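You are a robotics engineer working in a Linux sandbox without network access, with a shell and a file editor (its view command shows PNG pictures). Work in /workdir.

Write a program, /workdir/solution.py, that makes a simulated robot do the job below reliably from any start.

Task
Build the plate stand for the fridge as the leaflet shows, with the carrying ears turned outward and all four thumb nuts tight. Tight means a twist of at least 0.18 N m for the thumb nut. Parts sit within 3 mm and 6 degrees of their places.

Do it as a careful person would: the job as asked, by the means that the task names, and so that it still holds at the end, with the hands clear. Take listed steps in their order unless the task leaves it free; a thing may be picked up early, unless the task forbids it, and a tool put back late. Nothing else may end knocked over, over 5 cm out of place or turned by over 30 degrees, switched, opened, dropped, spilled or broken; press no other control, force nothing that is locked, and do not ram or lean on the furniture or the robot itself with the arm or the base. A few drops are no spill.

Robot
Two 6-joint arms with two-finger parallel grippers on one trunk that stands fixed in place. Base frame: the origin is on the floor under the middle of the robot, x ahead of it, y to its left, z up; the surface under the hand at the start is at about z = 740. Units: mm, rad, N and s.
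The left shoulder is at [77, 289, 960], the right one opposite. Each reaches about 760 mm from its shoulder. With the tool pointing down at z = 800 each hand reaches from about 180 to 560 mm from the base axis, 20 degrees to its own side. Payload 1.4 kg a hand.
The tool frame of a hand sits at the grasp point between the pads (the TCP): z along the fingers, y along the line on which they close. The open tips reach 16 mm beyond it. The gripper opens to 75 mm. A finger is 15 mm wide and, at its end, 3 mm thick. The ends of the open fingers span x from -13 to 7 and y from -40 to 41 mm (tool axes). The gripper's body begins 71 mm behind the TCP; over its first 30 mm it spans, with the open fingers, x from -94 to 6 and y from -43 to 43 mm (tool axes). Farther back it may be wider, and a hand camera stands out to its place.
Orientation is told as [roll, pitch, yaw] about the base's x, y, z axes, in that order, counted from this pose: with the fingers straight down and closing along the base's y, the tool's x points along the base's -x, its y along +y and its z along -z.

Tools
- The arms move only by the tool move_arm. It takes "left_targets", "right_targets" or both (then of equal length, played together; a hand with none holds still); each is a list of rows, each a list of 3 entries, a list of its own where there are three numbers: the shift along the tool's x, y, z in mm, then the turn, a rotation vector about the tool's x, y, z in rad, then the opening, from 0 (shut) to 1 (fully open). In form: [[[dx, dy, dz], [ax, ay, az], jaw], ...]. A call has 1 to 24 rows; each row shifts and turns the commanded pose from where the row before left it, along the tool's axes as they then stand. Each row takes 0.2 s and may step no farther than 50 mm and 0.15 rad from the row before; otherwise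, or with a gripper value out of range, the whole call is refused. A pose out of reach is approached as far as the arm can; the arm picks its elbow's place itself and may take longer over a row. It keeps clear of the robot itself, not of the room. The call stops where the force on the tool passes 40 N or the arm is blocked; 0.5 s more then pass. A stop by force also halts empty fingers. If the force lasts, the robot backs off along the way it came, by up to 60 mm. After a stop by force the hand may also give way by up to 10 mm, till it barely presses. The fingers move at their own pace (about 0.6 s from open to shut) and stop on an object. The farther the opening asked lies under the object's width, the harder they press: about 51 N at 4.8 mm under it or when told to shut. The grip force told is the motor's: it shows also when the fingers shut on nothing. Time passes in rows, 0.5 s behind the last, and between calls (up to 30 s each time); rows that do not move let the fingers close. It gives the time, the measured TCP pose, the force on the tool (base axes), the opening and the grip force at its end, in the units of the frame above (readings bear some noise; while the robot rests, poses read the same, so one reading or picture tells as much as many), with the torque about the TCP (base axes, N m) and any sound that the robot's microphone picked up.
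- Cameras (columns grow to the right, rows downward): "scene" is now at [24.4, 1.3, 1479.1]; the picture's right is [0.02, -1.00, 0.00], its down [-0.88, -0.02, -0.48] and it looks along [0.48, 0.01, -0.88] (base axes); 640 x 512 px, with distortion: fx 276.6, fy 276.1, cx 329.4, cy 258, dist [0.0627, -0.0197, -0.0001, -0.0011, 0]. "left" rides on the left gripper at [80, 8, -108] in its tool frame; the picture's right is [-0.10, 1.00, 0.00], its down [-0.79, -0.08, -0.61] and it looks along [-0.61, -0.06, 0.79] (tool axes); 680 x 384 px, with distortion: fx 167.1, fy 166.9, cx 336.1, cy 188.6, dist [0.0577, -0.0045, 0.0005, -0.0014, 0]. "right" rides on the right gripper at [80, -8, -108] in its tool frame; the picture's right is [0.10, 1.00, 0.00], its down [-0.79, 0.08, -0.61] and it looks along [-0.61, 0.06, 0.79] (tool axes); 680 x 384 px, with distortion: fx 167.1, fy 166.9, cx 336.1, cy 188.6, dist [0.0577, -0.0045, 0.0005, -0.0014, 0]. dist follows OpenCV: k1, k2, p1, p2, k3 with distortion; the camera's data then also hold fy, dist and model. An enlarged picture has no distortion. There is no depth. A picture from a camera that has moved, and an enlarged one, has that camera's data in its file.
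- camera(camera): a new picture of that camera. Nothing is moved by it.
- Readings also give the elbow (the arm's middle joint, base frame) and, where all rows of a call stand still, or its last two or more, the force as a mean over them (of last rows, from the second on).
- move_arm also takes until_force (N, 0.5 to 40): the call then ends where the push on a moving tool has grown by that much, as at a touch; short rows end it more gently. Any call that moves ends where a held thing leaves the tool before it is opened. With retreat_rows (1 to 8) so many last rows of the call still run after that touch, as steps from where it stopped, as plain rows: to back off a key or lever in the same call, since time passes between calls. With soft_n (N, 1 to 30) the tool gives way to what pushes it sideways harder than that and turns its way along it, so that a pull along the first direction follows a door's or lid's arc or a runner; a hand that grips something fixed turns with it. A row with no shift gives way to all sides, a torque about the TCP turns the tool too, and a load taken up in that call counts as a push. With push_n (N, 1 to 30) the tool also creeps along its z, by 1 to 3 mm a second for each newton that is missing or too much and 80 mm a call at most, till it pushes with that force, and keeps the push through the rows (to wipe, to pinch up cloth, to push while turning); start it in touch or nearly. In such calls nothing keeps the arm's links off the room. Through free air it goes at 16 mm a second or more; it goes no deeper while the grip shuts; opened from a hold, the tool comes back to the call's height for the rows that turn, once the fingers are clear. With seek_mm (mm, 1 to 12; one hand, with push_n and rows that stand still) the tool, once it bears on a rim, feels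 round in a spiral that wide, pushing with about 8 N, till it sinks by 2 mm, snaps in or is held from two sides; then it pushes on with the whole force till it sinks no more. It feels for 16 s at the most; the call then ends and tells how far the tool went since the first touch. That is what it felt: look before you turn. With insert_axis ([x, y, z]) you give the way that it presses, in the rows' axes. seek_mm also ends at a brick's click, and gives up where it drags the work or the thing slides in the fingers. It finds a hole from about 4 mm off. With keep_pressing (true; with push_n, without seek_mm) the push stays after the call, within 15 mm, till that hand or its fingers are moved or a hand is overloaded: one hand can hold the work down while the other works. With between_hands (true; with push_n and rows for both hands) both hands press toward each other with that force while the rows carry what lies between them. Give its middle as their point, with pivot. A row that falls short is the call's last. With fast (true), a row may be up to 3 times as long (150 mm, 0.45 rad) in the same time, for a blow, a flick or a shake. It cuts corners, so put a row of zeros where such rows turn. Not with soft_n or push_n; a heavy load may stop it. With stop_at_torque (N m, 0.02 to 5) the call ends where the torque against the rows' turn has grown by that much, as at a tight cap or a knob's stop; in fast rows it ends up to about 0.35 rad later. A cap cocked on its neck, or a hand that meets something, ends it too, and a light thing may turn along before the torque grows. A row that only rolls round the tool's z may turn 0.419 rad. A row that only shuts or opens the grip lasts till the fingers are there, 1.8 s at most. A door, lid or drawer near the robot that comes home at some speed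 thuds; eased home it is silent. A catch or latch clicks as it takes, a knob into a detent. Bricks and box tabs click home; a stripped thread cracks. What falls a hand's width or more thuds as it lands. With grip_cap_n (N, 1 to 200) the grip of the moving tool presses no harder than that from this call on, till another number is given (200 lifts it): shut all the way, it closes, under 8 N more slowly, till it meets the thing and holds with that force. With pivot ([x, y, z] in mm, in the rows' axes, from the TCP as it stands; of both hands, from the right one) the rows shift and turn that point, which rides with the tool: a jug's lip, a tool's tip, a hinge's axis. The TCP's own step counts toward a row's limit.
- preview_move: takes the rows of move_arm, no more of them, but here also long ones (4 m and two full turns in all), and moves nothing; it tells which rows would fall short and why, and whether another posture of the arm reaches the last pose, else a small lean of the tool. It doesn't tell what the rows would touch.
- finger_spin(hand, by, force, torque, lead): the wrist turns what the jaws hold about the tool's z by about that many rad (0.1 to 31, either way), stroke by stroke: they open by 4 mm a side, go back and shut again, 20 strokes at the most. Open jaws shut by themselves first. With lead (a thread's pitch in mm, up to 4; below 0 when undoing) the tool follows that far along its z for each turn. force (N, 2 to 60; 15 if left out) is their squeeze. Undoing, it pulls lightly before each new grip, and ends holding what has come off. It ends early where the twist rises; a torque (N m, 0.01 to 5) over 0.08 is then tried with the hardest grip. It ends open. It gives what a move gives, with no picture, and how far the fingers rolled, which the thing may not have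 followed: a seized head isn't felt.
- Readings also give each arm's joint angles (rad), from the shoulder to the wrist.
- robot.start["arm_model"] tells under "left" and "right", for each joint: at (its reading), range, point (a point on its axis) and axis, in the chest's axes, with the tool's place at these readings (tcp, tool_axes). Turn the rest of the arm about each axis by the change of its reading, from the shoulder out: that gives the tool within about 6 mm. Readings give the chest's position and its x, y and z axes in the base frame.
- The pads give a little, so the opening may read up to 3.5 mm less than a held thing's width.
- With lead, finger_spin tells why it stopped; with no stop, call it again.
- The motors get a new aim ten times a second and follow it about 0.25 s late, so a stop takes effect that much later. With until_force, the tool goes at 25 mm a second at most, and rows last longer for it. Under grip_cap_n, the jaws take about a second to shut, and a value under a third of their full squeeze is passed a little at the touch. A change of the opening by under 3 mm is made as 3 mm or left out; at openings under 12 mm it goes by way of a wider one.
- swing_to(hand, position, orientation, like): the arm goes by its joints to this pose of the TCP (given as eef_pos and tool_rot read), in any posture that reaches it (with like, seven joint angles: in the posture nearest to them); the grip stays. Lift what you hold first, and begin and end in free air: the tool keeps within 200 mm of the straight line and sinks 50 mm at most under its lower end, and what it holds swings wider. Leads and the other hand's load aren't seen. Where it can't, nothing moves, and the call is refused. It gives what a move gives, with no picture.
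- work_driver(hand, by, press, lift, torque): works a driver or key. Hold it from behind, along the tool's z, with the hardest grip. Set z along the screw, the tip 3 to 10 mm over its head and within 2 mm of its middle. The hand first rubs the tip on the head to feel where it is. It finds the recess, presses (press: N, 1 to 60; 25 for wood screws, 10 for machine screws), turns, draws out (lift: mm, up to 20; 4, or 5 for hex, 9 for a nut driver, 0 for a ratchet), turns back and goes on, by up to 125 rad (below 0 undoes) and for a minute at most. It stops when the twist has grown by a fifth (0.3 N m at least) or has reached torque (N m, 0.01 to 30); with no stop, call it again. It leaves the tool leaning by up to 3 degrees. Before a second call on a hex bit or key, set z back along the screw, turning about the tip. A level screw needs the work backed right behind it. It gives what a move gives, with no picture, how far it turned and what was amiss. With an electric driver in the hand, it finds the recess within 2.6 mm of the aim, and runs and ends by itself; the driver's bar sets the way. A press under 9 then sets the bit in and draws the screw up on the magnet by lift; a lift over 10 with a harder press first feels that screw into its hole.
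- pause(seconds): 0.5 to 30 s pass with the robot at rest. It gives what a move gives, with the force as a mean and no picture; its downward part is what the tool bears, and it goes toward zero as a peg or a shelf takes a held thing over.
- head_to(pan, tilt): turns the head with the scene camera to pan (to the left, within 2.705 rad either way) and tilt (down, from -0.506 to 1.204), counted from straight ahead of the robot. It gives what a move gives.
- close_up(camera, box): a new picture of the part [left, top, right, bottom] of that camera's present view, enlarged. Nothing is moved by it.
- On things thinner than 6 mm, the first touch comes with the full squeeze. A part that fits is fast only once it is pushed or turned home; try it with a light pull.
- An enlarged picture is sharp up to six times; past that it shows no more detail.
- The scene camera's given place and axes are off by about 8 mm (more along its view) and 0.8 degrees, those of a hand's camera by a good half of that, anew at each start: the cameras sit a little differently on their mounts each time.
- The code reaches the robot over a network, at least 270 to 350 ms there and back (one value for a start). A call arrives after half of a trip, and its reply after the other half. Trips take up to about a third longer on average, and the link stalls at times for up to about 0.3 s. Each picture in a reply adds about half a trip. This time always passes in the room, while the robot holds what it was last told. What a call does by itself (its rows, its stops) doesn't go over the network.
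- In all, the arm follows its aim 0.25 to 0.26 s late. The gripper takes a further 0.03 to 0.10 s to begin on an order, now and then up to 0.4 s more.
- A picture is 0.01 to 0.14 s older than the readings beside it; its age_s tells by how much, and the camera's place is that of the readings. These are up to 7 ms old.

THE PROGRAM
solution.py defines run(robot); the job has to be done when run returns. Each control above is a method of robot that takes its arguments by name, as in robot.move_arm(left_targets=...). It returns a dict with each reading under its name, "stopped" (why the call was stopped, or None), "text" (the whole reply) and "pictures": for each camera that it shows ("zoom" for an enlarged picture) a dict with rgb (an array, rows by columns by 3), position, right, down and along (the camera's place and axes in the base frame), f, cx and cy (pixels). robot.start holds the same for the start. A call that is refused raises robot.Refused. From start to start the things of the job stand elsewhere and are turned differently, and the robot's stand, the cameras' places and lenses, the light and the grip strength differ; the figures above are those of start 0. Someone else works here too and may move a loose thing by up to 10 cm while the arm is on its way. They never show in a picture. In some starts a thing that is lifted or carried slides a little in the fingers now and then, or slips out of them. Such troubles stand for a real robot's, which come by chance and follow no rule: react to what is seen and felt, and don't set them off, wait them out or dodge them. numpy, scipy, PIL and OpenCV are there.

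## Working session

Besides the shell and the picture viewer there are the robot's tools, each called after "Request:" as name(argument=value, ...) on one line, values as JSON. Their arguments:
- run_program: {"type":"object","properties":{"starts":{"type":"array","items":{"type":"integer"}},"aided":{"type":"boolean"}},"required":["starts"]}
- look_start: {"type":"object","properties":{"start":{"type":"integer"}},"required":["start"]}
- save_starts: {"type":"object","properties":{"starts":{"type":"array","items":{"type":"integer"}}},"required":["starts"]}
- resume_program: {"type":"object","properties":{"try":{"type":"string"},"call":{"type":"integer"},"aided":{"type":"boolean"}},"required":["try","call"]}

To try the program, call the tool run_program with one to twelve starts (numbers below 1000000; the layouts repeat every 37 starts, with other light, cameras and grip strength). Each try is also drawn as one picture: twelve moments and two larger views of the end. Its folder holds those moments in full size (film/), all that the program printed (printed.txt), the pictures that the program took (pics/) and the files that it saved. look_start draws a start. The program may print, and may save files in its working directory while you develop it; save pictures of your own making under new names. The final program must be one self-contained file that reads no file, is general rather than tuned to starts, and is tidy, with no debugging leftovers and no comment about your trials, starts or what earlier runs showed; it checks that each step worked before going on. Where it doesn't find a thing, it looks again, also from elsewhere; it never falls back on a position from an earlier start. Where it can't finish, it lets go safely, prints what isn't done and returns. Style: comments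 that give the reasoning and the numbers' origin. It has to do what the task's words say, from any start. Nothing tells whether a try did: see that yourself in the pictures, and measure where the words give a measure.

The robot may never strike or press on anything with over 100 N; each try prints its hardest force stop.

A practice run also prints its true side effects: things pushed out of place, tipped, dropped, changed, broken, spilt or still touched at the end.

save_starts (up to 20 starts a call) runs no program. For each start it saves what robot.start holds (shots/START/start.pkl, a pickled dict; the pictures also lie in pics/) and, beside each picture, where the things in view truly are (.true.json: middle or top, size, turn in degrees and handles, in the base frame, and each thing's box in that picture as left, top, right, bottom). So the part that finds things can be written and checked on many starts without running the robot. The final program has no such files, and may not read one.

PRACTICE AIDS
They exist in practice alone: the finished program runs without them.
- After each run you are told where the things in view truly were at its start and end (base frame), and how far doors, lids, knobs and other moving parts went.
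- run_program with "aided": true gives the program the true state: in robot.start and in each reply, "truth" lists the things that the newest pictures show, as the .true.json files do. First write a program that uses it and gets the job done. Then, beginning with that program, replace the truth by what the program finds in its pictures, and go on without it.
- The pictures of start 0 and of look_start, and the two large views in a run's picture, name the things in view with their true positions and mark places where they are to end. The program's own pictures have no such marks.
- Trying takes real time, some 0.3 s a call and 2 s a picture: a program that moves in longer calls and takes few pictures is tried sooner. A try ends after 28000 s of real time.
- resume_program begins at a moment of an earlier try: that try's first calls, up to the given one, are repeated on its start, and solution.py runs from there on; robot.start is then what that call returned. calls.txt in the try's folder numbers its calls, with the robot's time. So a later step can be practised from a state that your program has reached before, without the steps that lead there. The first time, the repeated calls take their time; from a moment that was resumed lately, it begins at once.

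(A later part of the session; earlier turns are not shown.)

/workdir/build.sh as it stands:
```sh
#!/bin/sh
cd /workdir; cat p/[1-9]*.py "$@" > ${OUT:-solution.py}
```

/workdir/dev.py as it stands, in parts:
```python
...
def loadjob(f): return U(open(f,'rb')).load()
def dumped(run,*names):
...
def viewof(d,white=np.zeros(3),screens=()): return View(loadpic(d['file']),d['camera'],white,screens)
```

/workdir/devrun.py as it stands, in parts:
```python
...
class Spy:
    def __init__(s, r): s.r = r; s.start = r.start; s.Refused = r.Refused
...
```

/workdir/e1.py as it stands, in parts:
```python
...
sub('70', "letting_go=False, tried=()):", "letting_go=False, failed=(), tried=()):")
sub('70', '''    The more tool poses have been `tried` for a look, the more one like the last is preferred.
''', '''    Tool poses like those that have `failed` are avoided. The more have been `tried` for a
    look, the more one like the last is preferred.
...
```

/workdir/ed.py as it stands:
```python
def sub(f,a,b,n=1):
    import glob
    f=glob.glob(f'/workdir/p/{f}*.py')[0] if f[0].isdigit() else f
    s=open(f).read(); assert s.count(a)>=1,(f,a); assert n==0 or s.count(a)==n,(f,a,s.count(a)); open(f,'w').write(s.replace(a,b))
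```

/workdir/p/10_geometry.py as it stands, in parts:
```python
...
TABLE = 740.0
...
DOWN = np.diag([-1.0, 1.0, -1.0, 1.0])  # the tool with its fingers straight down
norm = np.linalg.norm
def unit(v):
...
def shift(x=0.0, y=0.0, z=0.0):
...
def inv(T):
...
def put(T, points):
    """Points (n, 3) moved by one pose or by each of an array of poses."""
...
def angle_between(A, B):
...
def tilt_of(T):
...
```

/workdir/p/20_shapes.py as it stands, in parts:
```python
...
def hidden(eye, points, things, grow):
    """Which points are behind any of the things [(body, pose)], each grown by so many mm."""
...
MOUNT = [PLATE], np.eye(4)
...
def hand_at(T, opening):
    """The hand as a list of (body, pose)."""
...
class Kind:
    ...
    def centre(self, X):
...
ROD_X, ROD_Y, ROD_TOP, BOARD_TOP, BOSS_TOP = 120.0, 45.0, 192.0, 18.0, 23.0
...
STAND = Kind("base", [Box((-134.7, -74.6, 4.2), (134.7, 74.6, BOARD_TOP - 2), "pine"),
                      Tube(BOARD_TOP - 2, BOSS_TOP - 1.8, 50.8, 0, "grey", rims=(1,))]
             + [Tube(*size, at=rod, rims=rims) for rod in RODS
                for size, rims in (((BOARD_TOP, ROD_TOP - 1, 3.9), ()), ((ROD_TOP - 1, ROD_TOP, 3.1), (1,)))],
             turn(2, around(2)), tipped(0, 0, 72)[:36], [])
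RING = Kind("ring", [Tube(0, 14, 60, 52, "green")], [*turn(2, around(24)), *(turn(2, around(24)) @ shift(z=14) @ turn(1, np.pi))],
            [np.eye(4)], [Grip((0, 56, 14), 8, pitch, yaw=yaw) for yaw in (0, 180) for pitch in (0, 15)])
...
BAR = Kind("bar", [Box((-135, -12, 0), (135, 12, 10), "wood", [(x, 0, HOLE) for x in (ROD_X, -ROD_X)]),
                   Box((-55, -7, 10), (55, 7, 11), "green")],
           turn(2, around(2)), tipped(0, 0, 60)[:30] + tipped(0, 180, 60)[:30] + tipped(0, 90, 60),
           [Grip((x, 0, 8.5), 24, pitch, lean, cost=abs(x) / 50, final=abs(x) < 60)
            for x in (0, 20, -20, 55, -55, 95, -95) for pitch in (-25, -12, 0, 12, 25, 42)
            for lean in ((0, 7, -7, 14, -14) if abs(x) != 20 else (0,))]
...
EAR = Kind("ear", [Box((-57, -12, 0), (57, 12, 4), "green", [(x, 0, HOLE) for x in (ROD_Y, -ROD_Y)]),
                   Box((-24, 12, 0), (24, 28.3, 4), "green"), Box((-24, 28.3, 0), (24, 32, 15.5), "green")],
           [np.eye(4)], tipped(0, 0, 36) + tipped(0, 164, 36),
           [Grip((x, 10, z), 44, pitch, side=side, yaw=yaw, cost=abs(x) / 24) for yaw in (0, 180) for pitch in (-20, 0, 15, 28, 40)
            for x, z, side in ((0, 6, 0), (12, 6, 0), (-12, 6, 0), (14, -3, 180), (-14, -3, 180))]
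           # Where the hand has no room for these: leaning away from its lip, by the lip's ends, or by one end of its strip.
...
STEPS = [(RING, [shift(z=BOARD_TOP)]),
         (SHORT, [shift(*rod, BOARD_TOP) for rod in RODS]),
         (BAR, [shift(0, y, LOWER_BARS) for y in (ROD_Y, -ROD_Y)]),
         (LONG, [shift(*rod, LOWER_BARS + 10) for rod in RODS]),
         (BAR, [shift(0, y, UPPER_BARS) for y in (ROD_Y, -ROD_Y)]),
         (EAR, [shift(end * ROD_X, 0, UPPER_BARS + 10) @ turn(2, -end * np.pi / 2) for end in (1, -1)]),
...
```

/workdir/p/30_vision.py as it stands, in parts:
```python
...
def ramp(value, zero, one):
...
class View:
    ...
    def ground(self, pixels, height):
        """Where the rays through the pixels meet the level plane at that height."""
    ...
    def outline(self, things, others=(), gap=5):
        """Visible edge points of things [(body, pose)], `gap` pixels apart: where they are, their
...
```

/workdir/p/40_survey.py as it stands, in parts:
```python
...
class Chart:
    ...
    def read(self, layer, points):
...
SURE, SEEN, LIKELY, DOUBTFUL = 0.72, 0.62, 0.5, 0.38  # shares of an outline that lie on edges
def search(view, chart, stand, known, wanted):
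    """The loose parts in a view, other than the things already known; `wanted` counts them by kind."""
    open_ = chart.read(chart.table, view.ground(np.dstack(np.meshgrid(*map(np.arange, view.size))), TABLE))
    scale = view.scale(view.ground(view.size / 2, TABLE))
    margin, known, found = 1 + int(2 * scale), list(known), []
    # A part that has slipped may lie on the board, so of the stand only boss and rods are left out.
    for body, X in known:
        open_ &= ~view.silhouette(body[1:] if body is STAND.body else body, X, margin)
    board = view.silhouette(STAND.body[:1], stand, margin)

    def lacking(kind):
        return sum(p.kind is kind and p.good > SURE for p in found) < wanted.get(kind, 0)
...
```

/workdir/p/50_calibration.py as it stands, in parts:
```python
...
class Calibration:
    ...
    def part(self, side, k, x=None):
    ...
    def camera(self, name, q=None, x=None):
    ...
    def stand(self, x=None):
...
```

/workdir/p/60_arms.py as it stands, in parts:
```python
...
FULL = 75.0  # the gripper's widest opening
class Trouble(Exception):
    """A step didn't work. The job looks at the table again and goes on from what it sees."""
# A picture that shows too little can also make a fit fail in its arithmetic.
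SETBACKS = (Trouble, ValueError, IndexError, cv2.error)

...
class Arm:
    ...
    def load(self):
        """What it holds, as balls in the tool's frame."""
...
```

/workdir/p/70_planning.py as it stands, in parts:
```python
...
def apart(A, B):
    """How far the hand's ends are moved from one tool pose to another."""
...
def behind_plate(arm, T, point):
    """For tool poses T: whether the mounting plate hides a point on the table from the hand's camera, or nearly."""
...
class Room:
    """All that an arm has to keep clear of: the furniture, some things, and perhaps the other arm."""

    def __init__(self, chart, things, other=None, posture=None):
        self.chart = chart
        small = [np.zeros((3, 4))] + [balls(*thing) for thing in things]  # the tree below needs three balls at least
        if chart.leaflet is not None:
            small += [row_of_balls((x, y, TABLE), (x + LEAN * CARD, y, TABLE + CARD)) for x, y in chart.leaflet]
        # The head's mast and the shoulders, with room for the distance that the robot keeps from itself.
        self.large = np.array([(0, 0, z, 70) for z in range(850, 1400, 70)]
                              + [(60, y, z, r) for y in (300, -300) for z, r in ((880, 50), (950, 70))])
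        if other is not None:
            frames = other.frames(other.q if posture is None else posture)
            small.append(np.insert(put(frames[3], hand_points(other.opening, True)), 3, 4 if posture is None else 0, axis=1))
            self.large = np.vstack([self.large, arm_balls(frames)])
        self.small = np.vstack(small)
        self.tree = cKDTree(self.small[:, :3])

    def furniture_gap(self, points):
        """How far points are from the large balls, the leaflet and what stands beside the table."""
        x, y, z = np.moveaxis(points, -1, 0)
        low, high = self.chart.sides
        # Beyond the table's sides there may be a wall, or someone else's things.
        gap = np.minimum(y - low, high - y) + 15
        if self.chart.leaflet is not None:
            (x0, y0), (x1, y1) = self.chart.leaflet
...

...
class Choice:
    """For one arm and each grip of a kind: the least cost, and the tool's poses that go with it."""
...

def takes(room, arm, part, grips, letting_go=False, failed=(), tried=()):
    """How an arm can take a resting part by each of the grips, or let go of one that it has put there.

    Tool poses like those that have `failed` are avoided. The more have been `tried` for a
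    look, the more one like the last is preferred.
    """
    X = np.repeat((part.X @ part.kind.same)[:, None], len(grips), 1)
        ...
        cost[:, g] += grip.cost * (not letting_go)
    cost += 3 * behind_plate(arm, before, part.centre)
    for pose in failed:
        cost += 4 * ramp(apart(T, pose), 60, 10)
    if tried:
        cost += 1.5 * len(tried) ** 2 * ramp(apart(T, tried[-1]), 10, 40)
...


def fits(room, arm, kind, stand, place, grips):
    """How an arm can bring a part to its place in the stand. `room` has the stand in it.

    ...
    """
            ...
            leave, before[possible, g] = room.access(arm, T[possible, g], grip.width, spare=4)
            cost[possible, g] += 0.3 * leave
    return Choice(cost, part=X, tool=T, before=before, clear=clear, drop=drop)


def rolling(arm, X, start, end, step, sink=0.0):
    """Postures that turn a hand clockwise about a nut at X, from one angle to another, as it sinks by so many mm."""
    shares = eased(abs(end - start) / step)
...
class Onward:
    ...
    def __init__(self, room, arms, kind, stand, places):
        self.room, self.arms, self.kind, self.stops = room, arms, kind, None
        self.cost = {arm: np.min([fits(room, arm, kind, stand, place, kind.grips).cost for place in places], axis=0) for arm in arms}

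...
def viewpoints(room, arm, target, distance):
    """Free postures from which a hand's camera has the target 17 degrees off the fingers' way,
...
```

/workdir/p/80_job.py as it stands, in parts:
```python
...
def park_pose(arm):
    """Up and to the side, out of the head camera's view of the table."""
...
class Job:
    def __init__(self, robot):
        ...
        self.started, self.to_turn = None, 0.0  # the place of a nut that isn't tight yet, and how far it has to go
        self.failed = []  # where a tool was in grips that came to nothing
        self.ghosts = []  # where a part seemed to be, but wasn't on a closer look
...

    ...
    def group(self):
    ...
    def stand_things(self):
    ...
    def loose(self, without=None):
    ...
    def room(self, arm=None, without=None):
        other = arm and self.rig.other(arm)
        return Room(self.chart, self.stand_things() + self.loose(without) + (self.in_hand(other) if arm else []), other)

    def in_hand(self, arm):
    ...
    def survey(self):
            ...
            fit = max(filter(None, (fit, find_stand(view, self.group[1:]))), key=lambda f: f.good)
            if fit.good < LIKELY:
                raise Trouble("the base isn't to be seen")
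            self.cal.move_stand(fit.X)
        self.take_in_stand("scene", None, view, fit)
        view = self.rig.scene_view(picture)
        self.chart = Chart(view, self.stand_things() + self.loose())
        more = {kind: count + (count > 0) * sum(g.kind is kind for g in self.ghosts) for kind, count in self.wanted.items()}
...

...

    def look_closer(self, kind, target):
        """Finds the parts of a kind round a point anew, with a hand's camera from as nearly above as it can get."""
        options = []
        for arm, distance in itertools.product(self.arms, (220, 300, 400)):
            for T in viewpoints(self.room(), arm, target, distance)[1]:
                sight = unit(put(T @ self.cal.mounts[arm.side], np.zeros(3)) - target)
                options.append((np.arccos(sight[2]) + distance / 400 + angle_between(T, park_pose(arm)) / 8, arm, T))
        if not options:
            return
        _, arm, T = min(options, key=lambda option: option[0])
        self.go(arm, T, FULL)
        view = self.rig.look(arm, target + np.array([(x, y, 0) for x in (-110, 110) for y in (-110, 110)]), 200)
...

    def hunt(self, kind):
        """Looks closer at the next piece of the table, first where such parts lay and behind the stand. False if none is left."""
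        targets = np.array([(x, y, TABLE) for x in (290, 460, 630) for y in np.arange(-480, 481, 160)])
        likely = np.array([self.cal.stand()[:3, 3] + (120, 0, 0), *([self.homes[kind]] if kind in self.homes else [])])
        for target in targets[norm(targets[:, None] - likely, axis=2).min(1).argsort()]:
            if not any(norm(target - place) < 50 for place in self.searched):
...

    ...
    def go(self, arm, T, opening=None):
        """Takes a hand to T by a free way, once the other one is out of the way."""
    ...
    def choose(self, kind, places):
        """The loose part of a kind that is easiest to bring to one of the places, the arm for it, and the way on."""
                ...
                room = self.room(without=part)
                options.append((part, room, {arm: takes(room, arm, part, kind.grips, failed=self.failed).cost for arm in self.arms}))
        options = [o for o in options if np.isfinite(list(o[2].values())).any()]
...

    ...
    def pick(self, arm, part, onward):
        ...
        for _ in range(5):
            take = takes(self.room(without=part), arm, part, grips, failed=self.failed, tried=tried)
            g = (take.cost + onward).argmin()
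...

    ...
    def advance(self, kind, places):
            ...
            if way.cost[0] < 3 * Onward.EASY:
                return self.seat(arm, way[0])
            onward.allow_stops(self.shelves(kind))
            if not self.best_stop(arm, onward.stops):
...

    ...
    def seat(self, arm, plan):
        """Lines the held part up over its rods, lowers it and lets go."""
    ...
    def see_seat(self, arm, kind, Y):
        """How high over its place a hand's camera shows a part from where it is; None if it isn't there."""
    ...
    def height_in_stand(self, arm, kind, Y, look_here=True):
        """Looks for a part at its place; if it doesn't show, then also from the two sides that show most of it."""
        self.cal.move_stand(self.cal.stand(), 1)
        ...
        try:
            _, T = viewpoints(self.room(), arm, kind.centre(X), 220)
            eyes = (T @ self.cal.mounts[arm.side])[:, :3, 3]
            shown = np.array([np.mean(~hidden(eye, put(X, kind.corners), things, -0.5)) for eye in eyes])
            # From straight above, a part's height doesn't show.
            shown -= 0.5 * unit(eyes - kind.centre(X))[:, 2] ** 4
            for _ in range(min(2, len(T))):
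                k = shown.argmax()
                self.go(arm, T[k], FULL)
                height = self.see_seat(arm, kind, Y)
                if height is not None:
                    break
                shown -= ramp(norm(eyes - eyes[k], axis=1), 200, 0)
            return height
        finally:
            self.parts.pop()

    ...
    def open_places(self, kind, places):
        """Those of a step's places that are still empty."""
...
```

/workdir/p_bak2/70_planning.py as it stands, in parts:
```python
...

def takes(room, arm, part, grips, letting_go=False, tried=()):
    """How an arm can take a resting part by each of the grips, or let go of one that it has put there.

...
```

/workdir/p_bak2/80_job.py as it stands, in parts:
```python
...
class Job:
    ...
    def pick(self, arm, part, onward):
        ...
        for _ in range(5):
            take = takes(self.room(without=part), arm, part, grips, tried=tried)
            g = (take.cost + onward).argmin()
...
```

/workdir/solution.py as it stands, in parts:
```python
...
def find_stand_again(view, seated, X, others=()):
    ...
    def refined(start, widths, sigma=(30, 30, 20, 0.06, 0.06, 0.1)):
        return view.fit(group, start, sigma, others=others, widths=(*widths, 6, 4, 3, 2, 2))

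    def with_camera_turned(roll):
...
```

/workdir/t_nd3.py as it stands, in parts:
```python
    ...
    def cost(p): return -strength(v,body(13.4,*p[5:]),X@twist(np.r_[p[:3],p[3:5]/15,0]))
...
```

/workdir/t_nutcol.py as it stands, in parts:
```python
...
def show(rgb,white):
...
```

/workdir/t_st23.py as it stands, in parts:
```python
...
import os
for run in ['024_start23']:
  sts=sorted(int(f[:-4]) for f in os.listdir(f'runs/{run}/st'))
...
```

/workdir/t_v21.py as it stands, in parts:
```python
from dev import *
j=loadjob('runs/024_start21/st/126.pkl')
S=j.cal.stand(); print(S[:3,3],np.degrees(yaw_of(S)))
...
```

View /workdir/tmp/a.png

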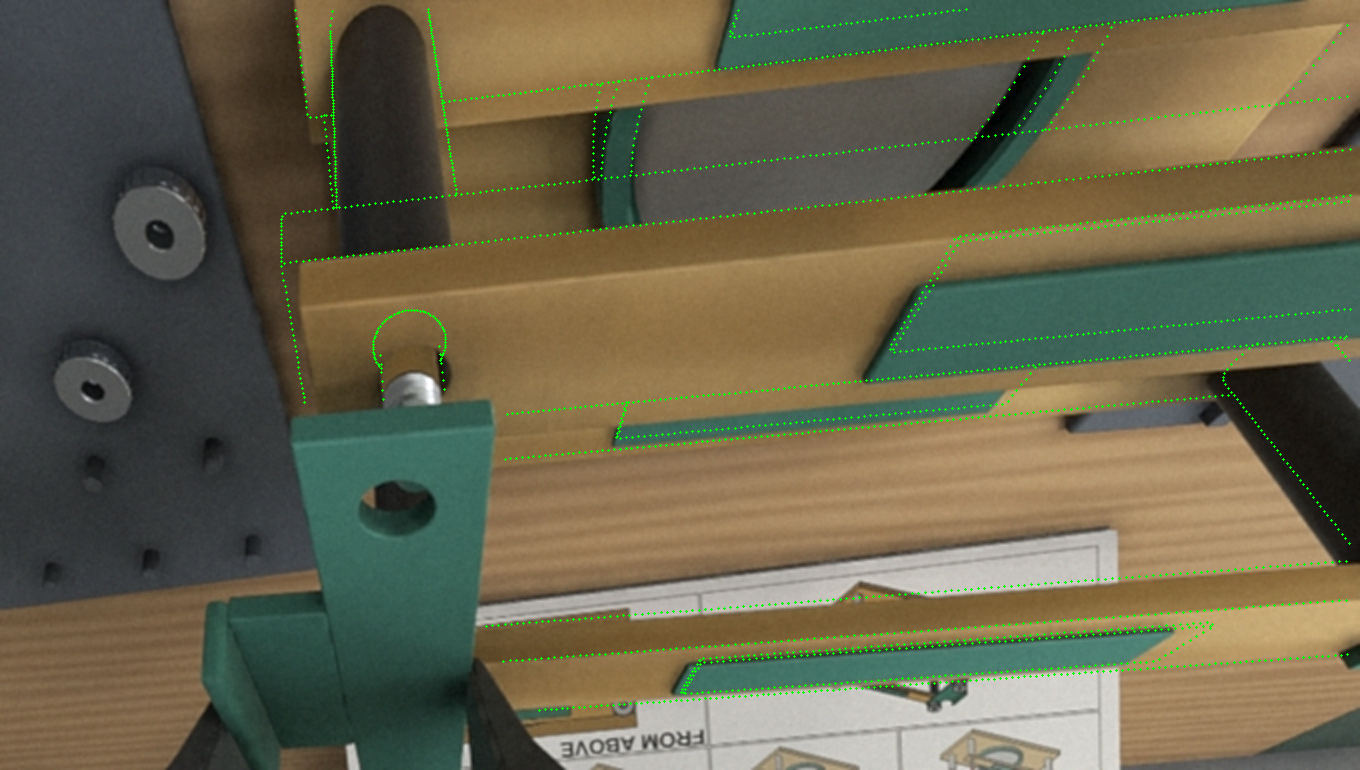

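```bash
cd /workdir; export OMP_NUM_THREADS=1; ls runs/024_start21/pics | sed 's/.*_//' | sort | uniq -c; cat > t_st24.py <<'E'
from dev import *
import os
RIM=np.array([(x,y,BOARD_TOP) for x in np.linspace(-135,135,10) for y in (-75,75)]+[(x,y,BOARD_TOP) for x in (-135,135) for y in np.linspace(-45,45,4)])
for run in ['024_start20','024_start22','024_start23','024_start21']:
  last=None
  for d in dumped(run,'stand'):
    th=[(k.body,X) for k,X in d['things']]; S=th[0][1]
    k,X=d['things'][-1]
    loc=inv(S)@X
    if k is STAND or norm(d['screens'][0][:3,3]-k.centre(X))>80 or loc[2,3]<(ROD_TOP+2 if k is not RING else BOSS_TOP+2) or loc[2,3]>ROD_TOP+12: continue
    v=viewof(d,screens=[(b,X) for (b,_),X in zip(hand_at(np.eye(4),40),d['screens'])])
    n=len(v.outline(th[:1],th[1:])[0])
    P=put(S,RIM); L=put(inv(v.camera),P); infov=(abs(L[:,:2])<1.0*L[:,2:]).all(1)
    t0=time.time(); vis=~hidden(v.camera[:3,3],P,th[:-1],-0.5); dt=time.time()-t0
    print(run[-2:],d['call'],k.name[:5],'n',n,'fov',infov.sum(),'vis',(infov&vis).sum(),end=' | ')
  print(dt)
E
python3 t_st24.py; grep -n "^def hidden" -A22 p/*.py
```

```text
      1 left.json
      1 left.png
      1 right.json
      1 right.png
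      1 scene.json
      1 scene.png
    133 zoom.json
    133 zoom.png
20 62 ring n 368 fov 20 vis 19 | 20 84 short n 371 fov 28 vis 27 | 20 108 short n 380 fov 27 vis 25 | 20 182 short n 737 fov 0 vis 0 | 20 209 bar n 111 fov 22 vis 20 | 20 233 bar n 119 fov 19 vis 9 | 20 256 long  n 346 fov 24 vis 13 | 20 298 long  n 381 fov 0 vis 0 | 20 319 long  n 264 fov 0 vis 0 | 20 345 bar n 54 fov 20 vis 10 | 20 383 bar n 81 fov 20 vis 10 | 20 408 ear n 250 fov 27 vis 14 | 20 431 ear n 61 fov 13 vis 2 | 20 458 thumb n 94 fov 24 vis 3 | 20 512 thumb n 228 fov 28 vis 15 | 20 519 thumb n 227 fov 28 vis 15 | 20 633 thumb n 173 fov 28 vis 15 | 20 726 thumb n 54 fov 14 vis 3 | 0.0040090084075927734
22 97 short n 348 fov 28 vis 27 | 22 121 short n 185 fov 28 vis 26 | 22 143 short n 329 fov 25 vis 24 | 22 192 bar n 132 fov 22 vis 20 | 22 216 bar n 74 fov 22 vis 11 | 22 239 long  n 257 fov 28 vis 17 | 22 260 long  n 285 fov 27 vis 22 | 22 304 long  n 205 fov 17 vis 6 | 22 330 bar n 42 fov 21 vis 11 | 22 377 ear n 272 fov 27 vis 15 | 0.0014302730560302734
23 63 ring n 214 fov 20 vis 20 | 23 86 short n 364 fov 24 vis 23 | 23 108 short n 660 fov 0 vis 0 | 23 153 short n 1035 fov 0 vis 0 | 23 226 long  n 324 fov 28 vis 16 | 23 247 long  n 297 fov 26 vis 15 | 23 315 bar n 46 fov 19 vis 10 | 23 339 bar n 81 fov 19 vis 9 | 23 362 ear n 166 fov 26 vis 15 | 0.002732992172241211
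21 62 ring n 237 fov 20 vis 20 | 21 85 short n 374 fov 28 vis 27 | 21 112 short n 256 fov 28 vis 27 | 0.0010619163513183594
p/20_shapes.py:116:def hidden(eye, points, things, grow):
p/20_shapes.py-117-    """Which points are behind any of the things [(body, pose)], each grown by so many mm."""
p/20_shapes.py-118-    out = np.zeros(len(points), bool)
p/20_shapes.py-119-    for body, X in things:
p/20_shapes.py-120-        back = inv(X)
p/20_shapes.py-121-        own_eye, own_points = put(back, eye), put(back, points)
p/20_shapes.py-122-        for solid in body:
p/20_shapes.py-123-            out |= solid.hides(own_eye, own_points, grow)
p/20_shapes.py-124-    return out
p/20_shapes.py-125-
p/20_shapes.py-126-
p/20_shapes.py-127-def balls(body, X):
p/20_shapes.py-128-    """The core of a body at pose X as rows of x, y, z, radius."""
p/20_shapes.py-129-    return np.vstack([np.column_stack([put(X, s.core), np.full(len(s.core), s.ball)]) for s in body])
p/20_shapes.py-130-
p/20_shapes.py-131-
p/20_shapes.py-132-# The hand in tool axes. Tip and body sizes are given with the robot; the fingers' flare and
p/20_shapes.py-133-# the camera on its stalk were measured in pictures of the hand. A finger's y counts from its
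p/20_shapes.py-134-# inner face.
p/20_shapes.py-135-TIP = 16.0
p/20_shapes.py-136-FINGER = [Hull([(x, y, z) for z, back, thick in rows for x in (back, 7) for y in (0, thick)])
p/20_shapes.py-137-          for rows in (((TIP, -7, 3), (-10, -22, 9)), ((-10, -22, 9), (-35, -52, 20)),
p/20_shapes.py-138-                       ((-35, -52, 20), (-52, -94, 29), (-62, -94, 29)))]
```

```bash
cd /workdir; export OMP_NUM_THREADS=1; sed -n 151,273p p/20_shapes.py; python3 - <<'E'
import json
for t in json.load(open('/workdir/shots/58/pics/000_left.true.json'))['things']+json.load(open('/workdir/shots/58/pics/000_scene.true.json'))['things']:
    if t['name']=='plate bar' and t['centre'][0]<200: print(t)
E
```

```text
# ------------------------------------------------------------------------------------- parts
# All sizes were measured in enlarged pictures. A part's origin is the middle of its underside
# as it sits in the stand; the stand's is on the table under the middle of the board.

class Grip:
    """A way to hold a part: the tool's pose in the part's frame, and the width that is held.

    The pads' middle, 7 mm short of the tips, comes to `point`; the jaws close along the part's
    y, turned by `yaw`. `pitch` tips the tool about that line (above 0: the camera goes down).
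    `side` (180: from below) and `lean` tip it the other way, and `skew` adds to the yaw. The jaws
    take lean and skew out as they shut, so `held` is the tool's pose from then on. Only a `final` grip can put the part in its place. A part that rights
    itself may be put down `settle` degrees aslant; `release` is its pose then, counted from
    that in which it comes to rest.
    """

    def __init__(self, point, width, pitch=0, lean=0, side=0, yaw=0, skew=0, cost=0.0, final=True, settle=0):
        self.pose, self.held = (shift(*point) @ turn(2, np.radians(yaw + k * skew)) @ turn(0, np.radians(side + k * lean))
                                @ turn(1, -np.radians(pitch)) @ DOWN @ shift(z=7 - TIP) for k in (1, 0))
        self.span = width / np.cos(np.radians(skew)) + 20 * np.tan(np.radians(abs(skew)))  # what the open jaws have to clear
        self.release = shift(*point) @ shift(z=abs(settle) / 10) @ turn(1, np.radians(settle)) @ inv(shift(*point))
        self.width, self.final = width, final and not side
        self.cost = cost + (pitch / 45) ** 2 + abs(lean) / 5 + abs(skew) / 3

    def as_held(self, hold):
        """This grip as it has turned out."""
        grip = copy.copy(self)
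        grip.pose, grip.held, grip.span = hold, hold, self.width
        return grip


class Kind:
    """A kind of part. `same` lists turns that change nothing, `rests` how it may lie."""

    def __init__(self, name, body, same, rests, grips, holes=((0, 0),)):
        self.name, self.body, self.same, self.rests, self.grips = name, body, np.array(same), rests, grips
        self.holes = np.array([(x, y, 0.0) for x, y in holes])
        self.corners = np.vstack([s.corners for s in body])
        self.middle = (self.corners.min(0) + self.corners.max(0)) / 2
        self.size = norm(self.corners - self.middle, axis=1).max()
        self.round = len(self.same) > 2

    def centre(self, X):
        return put(X, self.middle)

    def bottom(self, X):
        return put(X, self.corners)[:, 2].min()

    def resting(self, R, xy, floor):
        """The pose with turn R that has its middle over xy and its lowest point on the floor."""
        return shift(*(xy[:2] - self.centre(R)[:2]), floor - self.bottom(R)) @ R


def tipped(axis, degrees, count):
    return list(turn(2, around(count)) @ turn(axis, np.radians(degrees)))


def sleeve(name, length, colour):
    over = shift(z=length) @ turn(1, np.pi)
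    grips = [Grip((0, 0, z), 18, pitch, cost=cost) for z, cost in ((length - 15, 0), (length / 2, 0.5))
             for pitch in (-25, -12, 0, 15, 28, 40, 50, 60, 75, 90)]
    return Kind(name, [Tube(0, length, 9, 4.5, colour, chamfer=1.2)], [*turn(2, around(24)), *(turn(2, around(24)) @ over)],
                [np.eye(4)] + tipped(1, 90, 24)[:12], grips)


ROD_X, ROD_Y, ROD_TOP, BOARD_TOP, BOSS_TOP = 120.0, 45.0, 192.0, 18.0, 23.0
SHOULDER = 177.0  # below its thread, a rod is a little thicker
RODS = [(x * ROD_X, y * ROD_Y) for x in (1, -1) for y in (1, -1)]
HOLE = 4.8  # radius of the holes in bars and ears

# Board and boss have rounded edges, which show 2 mm lower than their tops.
STAND = Kind("base", [Box((-134.7, -74.6, 4.2), (134.7, 74.6, BOARD_TOP - 2), "pine"),
                      Tube(BOARD_TOP - 2, BOSS_TOP - 1.8, 50.8, 0, "grey", rims=(1,))]
             + [Tube(*size, at=rod, rims=rims) for rod in RODS
                for size, rims in (((BOARD_TOP, ROD_TOP - 1, 3.9), ()), ((ROD_TOP - 1, ROD_TOP, 3.1), (1,)))],
             turn(2, around(2)), tipped(0, 0, 72)[:36], [])
RING = Kind("ring", [Tube(0, 14, 60, 52, "green")], [*turn(2, around(24)), *(turn(2, around(24)) @ shift(z=14) @ turn(1, np.pi))],
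            [np.eye(4)], [Grip((0, 56, 14), 8, pitch, yaw=yaw) for yaw in (0, 180) for pitch in (0, 15)])
SHORT = sleeve("short sleeve", 58, "white")
LONG = sleeve("long sleeve", 78, "black")
BAR = Kind("bar", [Box((-135, -12, 0), (135, 12, 10), "wood", [(x, 0, HOLE) for x in (ROD_X, -ROD_X)]),
                   Box((-55, -7, 10), (55, 7, 11), "green")],
           turn(2, around(2)), tipped(0, 0, 60)[:30] + tipped(0, 180, 60)[:30] + tipped(0, 90, 60),
           [Grip((x, 0, 8.5), 24, pitch, lean, cost=abs(x) / 50, final=abs(x) < 60)
            for x in (0, 20, -20, 55, -55, 95, -95) for pitch in (-25, -12, 0, 12, 25, 42)
            for lean in ((0, 7, -7, 14, -14) if abs(x) != 20 else (0,))]
           # Far off, the hand only reaches with its fingers pointing outward.
           + [Grip((x, 0, 8.5), 24, 42, lean, skew=skew, final=False) for x in (0, 55, -55, 85, -85)
              for skew in (20, -20, 35, -35, 45, -45) for lean in (0, 9 * np.sign(skew))]
           + [Grip((x, y, z), width, pitch, lean, side, cost=abs(x) / 100) for x in (65, -65, 95, -95) for pitch in (-25, 0, 20, 42)
              for y, z, width, side, leans in ((0, 1.5, 24, 180, (0, 10, -10)), (-5, 5, 10, 90, (0,)), (5, 5, 10, -90, (0,))) for lean in leans],
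           [(ROD_X, 0), (-ROD_X, 0)])
EAR = Kind("ear", [Box((-57, -12, 0), (57, 12, 4), "green", [(x, 0, HOLE) for x in (ROD_Y, -ROD_Y)]),
                   Box((-24, 12, 0), (24, 28.3, 4), "green"), Box((-24, 28.3, 0), (24, 32, 15.5), "green")],
           [np.eye(4)], tipped(0, 0, 36) + tipped(0, 164, 36),
           [Grip((x, 10, z), 44, pitch, side=side, yaw=yaw, cost=abs(x) / 24) for yaw in (0, 180) for pitch in (-20, 0, 15, 28, 40)
            for x, z, side in ((0, 6, 0), (12, 6, 0), (-12, 6, 0), (14, -3, 180), (-14, -3, 180))]
           # Where the hand has no room for these: leaning away from its lip, by the lip's ends, or by one end of its strip.
           + [Grip((0, 10, 9), 44, pitch, lean * np.cos(np.radians(yaw)), yaw=yaw) for yaw in (0, 180) for pitch in (0, 20) for lean in (10, 18)]
           + [Grip((0, 25, 7), 48, pitch, lean, yaw=yaw, cost=1) for yaw in (90, -90) for pitch in (-25, 0, 20, 40, 55) for lean in (0, 10, -10)]
           + [Grip((x, 0, 6), 24, pitch, yaw=yaw, cost=2, final=False) for yaw in (0, 180) for pitch in (-25, 0, 20, 40) for x in (42, -42)],
           [(ROD_Y, 0), (-ROD_Y, 0)])
NUT = Kind("thumb nut", [Tube(5.3, 15, 13.5, 4.35, "steel"), Tube(0, 5.3, 7.5, 4.35, "steel", rims=(-1,))],
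           turn(2, around(24)),
           [np.eye(4), turn(1, np.pi)] + [R for tilt, n in ((22, 8), (45, 12), (68, 16), (90, 16)) for R in tipped(1, tilt, n)],
           # It falls back on its hub from up to 38 degrees, as its weight lies 9.6 mm over a foot 7.5 mm in radius.
           [Grip((0, 0, 11), 27, pitch, final=pitch == 0, settle=np.clip(0.45 * pitch, -20, 20))
            for pitch in (0, -15, 15, -30, 30, -45, 45, -60, 60, -75, 75, -90, 90)]
           + [Grip((0, 0, 7), 27, pitch, side=180) for pitch in range(-75, 76, 25)])
KIT = {RING: 1, SHORT: 4, BAR: 4, LONG: 4, EAR: 2, NUT: 4}

# The leaflet's steps 2 to 8: the kind of part, and its places in the stand's frame. Each layer
# lies on the one before. An ear's lip is on its +y side, which has to point away from the middle.
LOWER_BARS = BOARD_TOP + 58
UPPER_BARS = LOWER_BARS + 10 + 78
STEPS = [(RING, [shift(z=BOARD_TOP)]),
         (SHORT, [shift(*rod, BOARD_TOP) for rod in RODS]),
         (BAR, [shift(0, y, LOWER_BARS) for y in (ROD_Y, -ROD_Y)]),
         (LONG, [shift(*rod, LOWER_BARS + 10) for rod in RODS]),
         (BAR, [shift(0, y, UPPER_BARS) for y in (ROD_Y, -ROD_Y)]),
         (EAR, [shift(end * ROD_X, 0, UPPER_BARS + 10) @ turn(2, -end * np.pi / 2) for end in (1, -1)]),
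         (NUT, [shift(*rod, UPPER_BARS + 14) for rod in RODS])]


{'name': 'plate bar', 'centre': [170.0, 248.0, 751.0], 'size': [270.0, 24.0, 12.0], 'yaw': 89.0, 'tilt': 26, 'foot_top_z': [740.0, 761.0], 'box': [308, -15, 513, 17]}
{'name': 'plate bar', 'centre': [170.0, 248.0, 751.0], 'size': [270.0, 24.0, 12.0], 'yaw': 89.0, 'tilt': 26, 'foot_top_z': [740.0, 761.0]}
```

```bash
cd /workdir; export OMP_NUM_THREADS=1; rm -rf p_bak5; cp -r p p_bak5; python3 - <<'E'
exec(open('ed.py').read())
sub('60','SETBACKS = (Trouble, ValueError, IndexError, cv2.error)','SETBACKS = (Trouble, ValueError, TypeError, LookupError, ArithmeticError, cv2.error)')
# stand fit
sub('80','''        if fit.good < LIKELY:
            raise Trouble("the base isn't where it was")
        # The parts in it have play, so the last word goes to its board and rods.
        others += [(body, fit.X @ Y) for body, Y in self.group[1:]]
        fit = view.fit(self.group[:1], fit.X, (3, 3, 3, 0.01, 0.01, 0.01), others=others, widths=(3, 2, 2))
''','''        # Pine on pine shows no edge, so the fuller the stand is, the less of its outline is found.
        if fit.good < max(DOUBTFUL, LIKELY - 0.01 * len(self.seated)):
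            raise Trouble("the base isn't where it was")
        # The parts in it have play, so the last word goes to its board and rods, if enough of them shows.
        whole = fit.X
        others += [(body, whole @ Y) for body, Y in self.group[1:]]
        fit = view.fit(self.group[:1], whole, (3, 3, 3, 0.01, 0.01, 0.01), others=others, widths=(3, 2, 2))
        if fit.count < 30:
            return whole
''')
# failed poses live in the room
sub('70','''    def __init__(self, chart, things, other=None, posture=None):
        self.chart = chart
''','''    def __init__(self, chart, things, other=None, posture=None, failed=()):
        self.chart, self.things, self.failed = chart, things, failed
''')
sub('70','''    def furniture_gap(self, points):''','''    def reluctance(self, T):
        """A cost for tool poses that are like ones in which a step has failed."""
        return sum(4 * ramp(apart(T, pose), 60, 10) for pose in self.failed)

    def furniture_gap(self, points):''')
sub('70','''def takes(room, arm, part, grips, letting_go=False, failed=(), tried=()):''','''def takes(room, arm, part, grips, letting_go=False, tried=()):''')
sub('70','''    Tool poses like those that have `failed` are avoided. The more have been `tried` for a
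    look, the more one like the last is preferred.
''','''    The more tool poses have been `tried` for a look, the more one like the last is preferred.
''')
sub('70','''    cost += 3 * behind_plate(arm, before, part.centre)
    for pose in failed:
        cost += 4 * ramp(apart(T, pose), 60, 10)
''','''    cost += 3 * behind_plate(arm, before, part.centre) + room.reluctance(T)
''')
sub('70','''            cost[possible, g] += 0.3 * leave
    return Choice(cost, part=X, tool=T, before=before, clear=clear, drop=drop)
''','''            cost[possible, g] += 0.3 * leave
        if kind is EAR:  # from some sides, the bars hide all of the board
            for s in np.flatnonzero(np.isfinite(cost[:, g])):
                cost[s, g] += 2 * ramp(board_shown(room, arm, shift(z=top) @ T[s, g], stand), 0.35, 0.05)
    return Choice(cost + room.reluctance(X @ np.array([grip.held for grip in grips])), part=X, tool=T, before=before, clear=clear, drop=drop)
''')
sub('70','''def fits(room, arm, kind, stand, place, grips):''','''def board_shown(room, arm, T, stand):
    """The share of the board's rim that a hand's camera has in view when the tool is at T."""
    rim = put(stand, [(x, y, BOARD_TOP) for x in np.linspace(-135, 135, 10) for y in (-75, 75)])
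    camera = T @ arm.rig.cal.mounts[arm.side]
    local = put(inv(camera), rim)
    return np.mean((abs(local[:, :2]) < local[:, 2:]).all(1) & ~hidden(camera[:3, 3], rim, room.things, -0.5))


def fits(room, arm, kind, stand, place, grips):''')
sub('80','''        return Room(self.chart, self.stand_things() + self.loose(without) + (self.in_hand(other) if arm else []), other)''',
'''        things = self.stand_things() + self.loose(without) + (self.in_hand(other) if arm else [])
        return Room(self.chart, things, other, failed=self.failed)''')
sub('80',', kind.grips, failed=self.failed)',', kind.grips)')
sub('80',', grips, failed=self.failed, tried=tried)',', grips, tried=tried)')
sub('80','# where a tool was in grips that came to nothing','# where a tool was to take a part or to put it in, when that came to nothing')
sub('80','''                return self.seat(arm, way[0])
''','''                self.failed.append(way[0]["part"] @ arm.hold)
                self.seat(arm, way[0])
                return self.failed.pop()
''')
# seat check
sub('80','''        """Looks for a part at its place; if it doesn't show, then also from the two sides that show most of it."""''',
'''        """Looks for a part at its place; if it doesn't show, then also from the three sides that show most of it."""''')
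sub('80','''            _, T = viewpoints(self.room(), arm, kind.centre(X), 220)
            eyes = (T @ self.cal.mounts[arm.side])[:, :3, 3]
            shown = np.array([np.mean(~hidden(eye, put(X, kind.corners), things, -0.5)) for eye in eyes])
            # From straight above, a part's height doesn't show.
            shown -= 0.5 * unit(eyes - kind.centre(X))[:, 2] ** 4
            for _ in range(min(2, len(T))):
                k = shown.argmax()
                self.go(arm, T[k], FULL)
                height = self.see_seat(arm, kind, Y)
                if height is not None:
                    break
                shown -= ramp(norm(eyes - eyes[k], axis=1), 200, 0)
            return height
''','''            options = self.outlooks(kind.centre(X), (220, 280, 340))
            eyes = np.array([put(T, self.cal.mounts[looker.side][:3, 3]) for looker, T in options])
            shown = np.array([np.mean(~hidden(eye, put(X, kind.corners), things, -0.5)) for eye in eyes])
            # From straight above, a part's height doesn't show. Near by and with the same hand is best.
            shown -= 0.5 * unit(eyes - kind.centre(X))[:, 2] ** 4 + norm(eyes - kind.centre(X), axis=1) / 1000
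            shown -= [0.1 * (looker is not arm) for looker, _ in options]
            for _ in range(3):
                k = shown.argmax()
                self.go(*options[k], FULL)
                height = self.see_seat(options[k][0], kind, Y)
                if height is not None:
                    break
                shown -= ramp(norm(eyes - eyes[k], axis=1), 200, 0)
            return height
''')
sub('80','''        options = []
        for arm, distance in itertools.product(self.arms, (220, 300, 400)):
            for T in viewpoints(self.room(), arm, target, distance)[1]:
                sight = unit(put(T @ self.cal.mounts[arm.side], np.zeros(3)) - target)
                options.append((np.arccos(sight[2]) + distance / 400 + angle_between(T, park_pose(arm)) / 8, arm, T))
        if not options:
            return
        _, arm, T = min(options, key=lambda option: option[0])
''','''        def cost(option):
            arm, T = option
            sight = put(T, self.cal.mounts[arm.side][:3, 3]) - target
            return np.arccos(unit(sight)[2]) + norm(sight) / 400 + angle_between(T, park_pose(arm)) / 8 + 3 * behind_plate(arm, T, target)

        options = self.outlooks(target, (220, 300, 400))
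        if not options:
            return
        arm, T = min(options, key=cost)
''')
sub('80','''    def look_closer(self, kind, target):''','''    def outlooks(self, target, distances):
        """All (arm, tool pose) from which a hand's camera has a point in view."""
        room = self.room()
        return [(arm, T) for arm in self.arms for distance in distances for T in viewpoints(room, arm, target, distance)[1]]

    def look_closer(self, kind, target):''')
# hunts cover the strip behind the plate
sub('80','''        """Looks closer at the next piece of the table, first where such parts lay and behind the stand. False if none is left."""
        targets = np.array([(x, y, TABLE) for x in (290, 460, 630) for y in np.arange(-480, 481, 160)])
        likely = np.array([self.cal.stand()[:3, 3] + (120, 0, 0), *([self.homes[kind]] if kind in self.homes else [])])
''','''        """Looks closer at the next piece of the table. False if none is left.

        First come the place where such parts lay, and what the stand and the mounting plate hide from the head.
        """
        targets = np.array([(x, y, TABLE) for x in (200, 340, 485, 630) for y in np.arange(-480, 481, 160)])
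        home = self.homes.get(kind, self.cal.stand()[:3, 3])
        likely = np.array([self.cal.stand()[:3, 3] + (120, 0, 0), home, (170, home[1], TABLE)])
''')
sub('40','''    open_ = chart.read(chart.table, view.ground(np.dstack(np.meshgrid(*map(np.arange, view.size))), TABLE))
''','''    ground = view.ground(np.dstack(np.meshgrid(*map(np.arange, view.size))), TABLE)
    # The table goes on under the mounting plate, where the chart doesn't show it.
    open_, near = chart.read(chart.table, np.maximum(ground, (200, -np.inf, 0))), ground[..., 0] < 260
    open_[near] &= (ground[near, 0] > 100) & ~view.hidden(ground[near], [MOUNT], 2)
''')
E
grep -n "MOUNT\|PLATE =" p/20*.py; grep -n "def hides" -A22 p/20*.py | head -70; cat sv.sh; cat t_sv2.py | head -40
```

```text
141:PLATE = Box((-300, -420, 800), (158, 420, 852))  # the robot's mounting plate in the base frame, as preview_move tells it
142:MOUNT = [PLATE], np.eye(4)
24:    def hides(self, eye, points, grow):
25-        rate = (points - eye) @ self.planes[:, :3].T
26-        t = (grow - self.planes @ np.r_[eye, 1]) / np.where(abs(rate) < 1e-9, 1e-9, rate)
27-        return np.where(rate <= -1e-9, t, 0).max(1).clip(0) < np.where(rate > -1e-9, t, 1).min(1).clip(None, 1)
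28-
29-
30-class Box(Hull):
31-    def __init__(self, lo, hi, colour="", holes=()):
32-        super().__init__(list(itertools.product(*zip(lo, hi))))
33-        self.lo, self.hi, self.colour, self.holes = np.array(lo, float), np.array(hi, float), colour, holes
34-        self.ball = r = (self.hi - self.lo).min() / 2
35-        rows = [np.linspace(a + r, b - r, 1 + int(np.ceil((b - a - 2 * r) / max(2 * r, 9)))) for a, b in zip(lo, hi)]
36-        self.core = np.array(list(itertools.product(*rows)))
37-        self.spots = np.array(list(itertools.product(*[spread(a, b, 13) for a, b in zip(lo, hi)])))
38-
39-    def edges(self, eye, step):
40-        for a in range(3):
41-            b, c = (a + 1) % 3, (a + 2) % 3
42-            along = spread(self.lo[a], self.hi[a], step)
43-            for (vb, sb), (vc, sc) in itertools.product(*[((self.lo[k], -1), (self.hi[k], 1)) for k in (b, c)]):
44-                if (eye[b] - vb) * sb > 0 or (eye[c] - vc) * sc > 0:
45-                    points = np.empty((len(along), 3))
46-                    points[:, a], points[:, b], points[:, c] = along, vb, vc
--
98:    def hides(self, eye, points, grow):
99-        ray, e = points - eye, eye[:2] - self.at
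100-        a, b = (ray[:, :2] ** 2).sum(1) + 1e-12, ray[:, :2] @ e
101-
102-        def inside(r):
103-            w = np.sqrt(np.maximum(b * b - a * (e @ e - r * r), 0))
104-            return (-b - w) / a, (-b + w) / a
105-
106-        dz = np.where(abs(ray[:, 2]) < 1e-9, 1e-9, ray[:, 2])
107-        ta, tb = (self.z0 - grow - eye[2]) / dz, (self.z1 + grow - eye[2]) / dz
108-        t0, t1 = inside(self.radius + grow)
109-        t0, t1 = np.maximum(t0, np.minimum(ta, tb)).clip(0), np.minimum(t1, np.maximum(ta, tb)).clip(None, 1)
110-        if not self.bore:
111-            return t0 < t1
112-        u0, u1 = inside(self.mouth - grow)
113-        return (t0 < t1) & ~((u0 <= t0) & (u1 >= t1))
114-
115-
116-def hidden(eye, points, things, grow):
117-    """Which points are behind any of the things [(body, pose)], each grown by so many mm."""
118-    out = np.zeros(len(points), bool)
119-    for body, X in things:
120-        back = inv(X)
export OMP_NUM_THREADS=1; (python3 t_survey.py $(seq 0 15) > tmp/a.txt 2>&1 & python3 t_survey.py $(seq 16 19) $(seq 37 48) > tmp/b.txt 2>&1; wait); cat tmp/a.txt tmp/b.txt | sed 's/np.float64//g' | sed -E 's/ t [0-9.]+ [0-9.]+//; s/ +/ /g'
# survey again on a run's first pictures
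exec(open('dev.py').read())
import json
def loadpic(f):
    d=json.load(open(f[:-4]+'.json')); d['rgb']=cv2.imread(f)[...,::-1].copy(); return d
def overview(run,d):
    files=sorted(glob.glob(f'runs/{run}/pics/*zoom.png')); k=files.index(d['file']); return mosaic([loadpic(f) for f in files[k-2:k+1]])
if __name__=='__main__':
  for run in sys.argv[1:]:
    j=loadjob(sorted(glob.glob(f'runs/{run}/st/*.pkl'))[0])
    for d in list(dumped(run,'survey'))[:3]:
        v=View(overview(run,d),d['camera'],j.rig.whites['scene'],[([PLATE],np.eye(4))]); B=d['things'][0][1]
        chart=Chart(v,[(STAND.body,B)]); parts=search(v,chart,B,[(STAND.body,B)],KIT)
        print(run,d['call'],chart.sides,[(p.kind.name[:2],*map(int,p.centre[:2]),int(np.degrees(tilt_of(p.X))),round(p.good,2)) for p in parts if p.kind in (NUT,SHORT,LONG)])
        cv2.imwrite('tmp/x.png',np.vstack([draw(v,[p.thing for p in parts],col=(0,0,255)),np.uint8(255*np.dstack([v.colours['steel'],seed_map(v,'steel',1.0),v.colours['white']]))]))
```

```bash
cd /workdir; export OMP_NUM_THREADS=1; cat > t_h21.py <<'E'
from dev import *
import os
run='024_start21'
j=loadjob(f'runs/{run}/st/192.pkl')
for d in dumped(run,'closer'):
    if d['call'] in (194,):
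        v=viewof(d,j.rig.whites['left'],screens=[(b,X) for (b,_),X in zip(hand_at(np.eye(4),40),d['screens'])])
        t0=time.time()
        f=search(v,j.chart,j.cal.stand(),j.stand_things()+[p.thing for p in j.parts if p.kind is not BAR],{BAR:4})
        print([(p.centre.round(),int(np.degrees(tilt_of(p.X))),round(p.good,2)) for p in f],time.time()-t0)
for y in (-480,-320,-160,0,160,320,480):
    t=np.array([200,y,TABLE]); o=j.outlooks(t,(220,300,400)); print(y,len(o),sum(not behind_plate(a,T,t) for a,T in o))
# ear plan of layout 23
j=loadjob('runs/024_start23/st/385.pkl'); t0=time.time()
pl=j.open_places(*STEPS[5]); part,arm,on=j.choose(EAR,pl); c=takes(j.room(without=part),arm,part,EAR.grips).cost+on.cost[arm]
print(arm.side,time.time()-t0,[(int(g),round(c[g],1),int(np.degrees(tilt_of(EAR.grips[g].pose@DOWN)))) for g in c.argsort()[:5]],on.stops is not None)
j=loadjob('runs/024_start22/st/387.pkl'); t0=time.time()
pl=j.open_places(*STEPS[5]); part,arm,on=j.choose(EAR,pl); c=takes(j.room(without=part),arm,part,EAR.grips).cost+on.cost[arm]
print(arm.side,time.time()-t0,[(int(g),round(c[g],1),int(np.degrees(tilt_of(EAR.grips[g].pose@DOWN)))) for g in c.argsort()[:5]],on.stops is not None)
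E
(python3 t_flow.py 5 > tmp/f5.txt 2>&1 &) ; python3 t_h21.py; python3 t_survey.py 0 3 13 19 38 41 2>&1 | sed 's/np.float64//g' | cut -c1-200; sleep 45; cat tmp/f5.txt
```

```text
[(array([377., 315., 762.]), 0, 0.88), (array([431., 313., 762.]), 1, 0.88), (array([172., 237., 750.]), 173, 0.65), (array([432., 343., 762.]), 1, 0.5)] 15.025252103805542
-480 29 29
-320 11 11
-160 19 19
0 44 37
160 17 17
320 5 5
480 33 33
left 1.1081888675689697 [(40, np.float64(3.8), 27), (47, np.float64(3.8), 40), (42, np.float64(4.7), 27), (0, np.float64(inf), 19), (4, np.float64(inf), 160)] False
left 1.7386643886566162 [(31, np.float64(1.8), 0), (37, np.float64(3.1), 14), (35, np.float64(3.2), 14), (36, np.float64(3.3), 14), (56, np.float64(8.3), 22)] False
0 6s [ 660. -280.] min [0.93, 0.75, 0.87, 0.95, 0.74, 0.73]
3 5s [ 673. -275.] min [0.88, 0.94, 0.79, 0.86, 0.69, 0.72]
      bar  | 0.97 T0 2,1,-0 | 0.95 T1 2,1,-0 | 0.88 T2 11,4,-14 | 0.79 T0 2,-2,0
13 7s [ 705. -145.] min [0.9, 0.87, 0.82, 0.86, 0.72, 0.62]
19 7s [ 557. -150.] min [0.83, 0.88, 0.87, 0.74, 0.75, 0.4]
      thumb  | 0.82 T2 @208,-97 | 0.71 T6 @365,-116 | 0.70 T4 @296,-81 | 0.40 T64 @270,-299
38 9s [ 710. -240.] min [0.85, 0.91, 0.87, 0.87, 0.69, 0.38]
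      thumb  | 0.54 T32 @414,-308 | 0.53 T174 @450,-496 | 0.49 T5 @333,-284 | 0.38 T35 @449,-411
41 7s [ 647. -320.] min [0.89, 0.93, 0.86, 0.81, 0.7, 0.7]
```

```bash
cd /workdir; export OMP_NUM_THREADS=1; python3 - <<'E'
exec(open('ed.py').read())
sub('80','''        # Pine on pine shows no edge, so the fuller the stand is, the less of its outline is found.
        if fit.good < max(DOUBTFUL, LIKELY - 0.01 * len(self.seated)):
''','''        if fit.good < LIKELY:
''')
sub('50','''        return view.fit(group, start, sigma, others=others, widths=(*widths, 6, 4, 3, 2, 2))
''','''        result = view.fit(group, start, sigma, others=others, widths=(*widths, 6, 4, 3, 2, 2))
        # Pine on pine shows no edge, so the fuller the stand is, the less of its outline can be found.
        result.good += min(0.01 * len(seated), 0.12)
        return result
''')
sub('70','cost[s, g] += 2 * ramp(board_shown','cost[s, g] += 3 * ramp(board_shown')
E
cat tmp/f5.txt; python3 t_h21.py | tail -2; ./build.sh devrun.py; python3 -c "
import ast;ast.parse(open('solution.py').read())"; python3 -m pyflakes solution.py 2>&1 | head
```

```text
left 1.0234735012054443 [(47, np.float64(3.8), 40), (40, np.float64(4.8), 27), (42, np.float64(5.7), 27), (0, np.float64(inf), 19), (4, np.float64(inf), 160)] False
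left 1.3669049739837646 [(31, np.float64(1.8), 0), (36, np.float64(4.0), 14), (37, np.float64(4.1), 14), (35, np.float64(4.2), 14), (56, np.float64(9.3), 22)] False
python3.13: No module named pyflakes
```

```bash
sleep 30; cd /workdir; cat tmp/f5.txt
```

```text
A thumb nut is tight, with a twist of 1.00 N m or more.
A thumb nut is tight, with a twist of 1.00 N m or more.
A thumb nut is tight, with a twist of 1.00 N m or more.
A thumb nut is tight, with a twist of 1.00 N m or more.
5 t144 rows5108  vp35 vp37 riR0 shR25v12 shR24v12 shR24v12 shR50v36 baL11x19 baL11x19 loR15 loR15 loR27 loR27 baL11x0 baL11lx0 eaL0 eaL39>(500,-100,740) eaR0 thR0[1.0] thR0[1.2] thR14>(480,0,740) thL0[1.2] thR14>(480,0,740) thL0[1.0]
```

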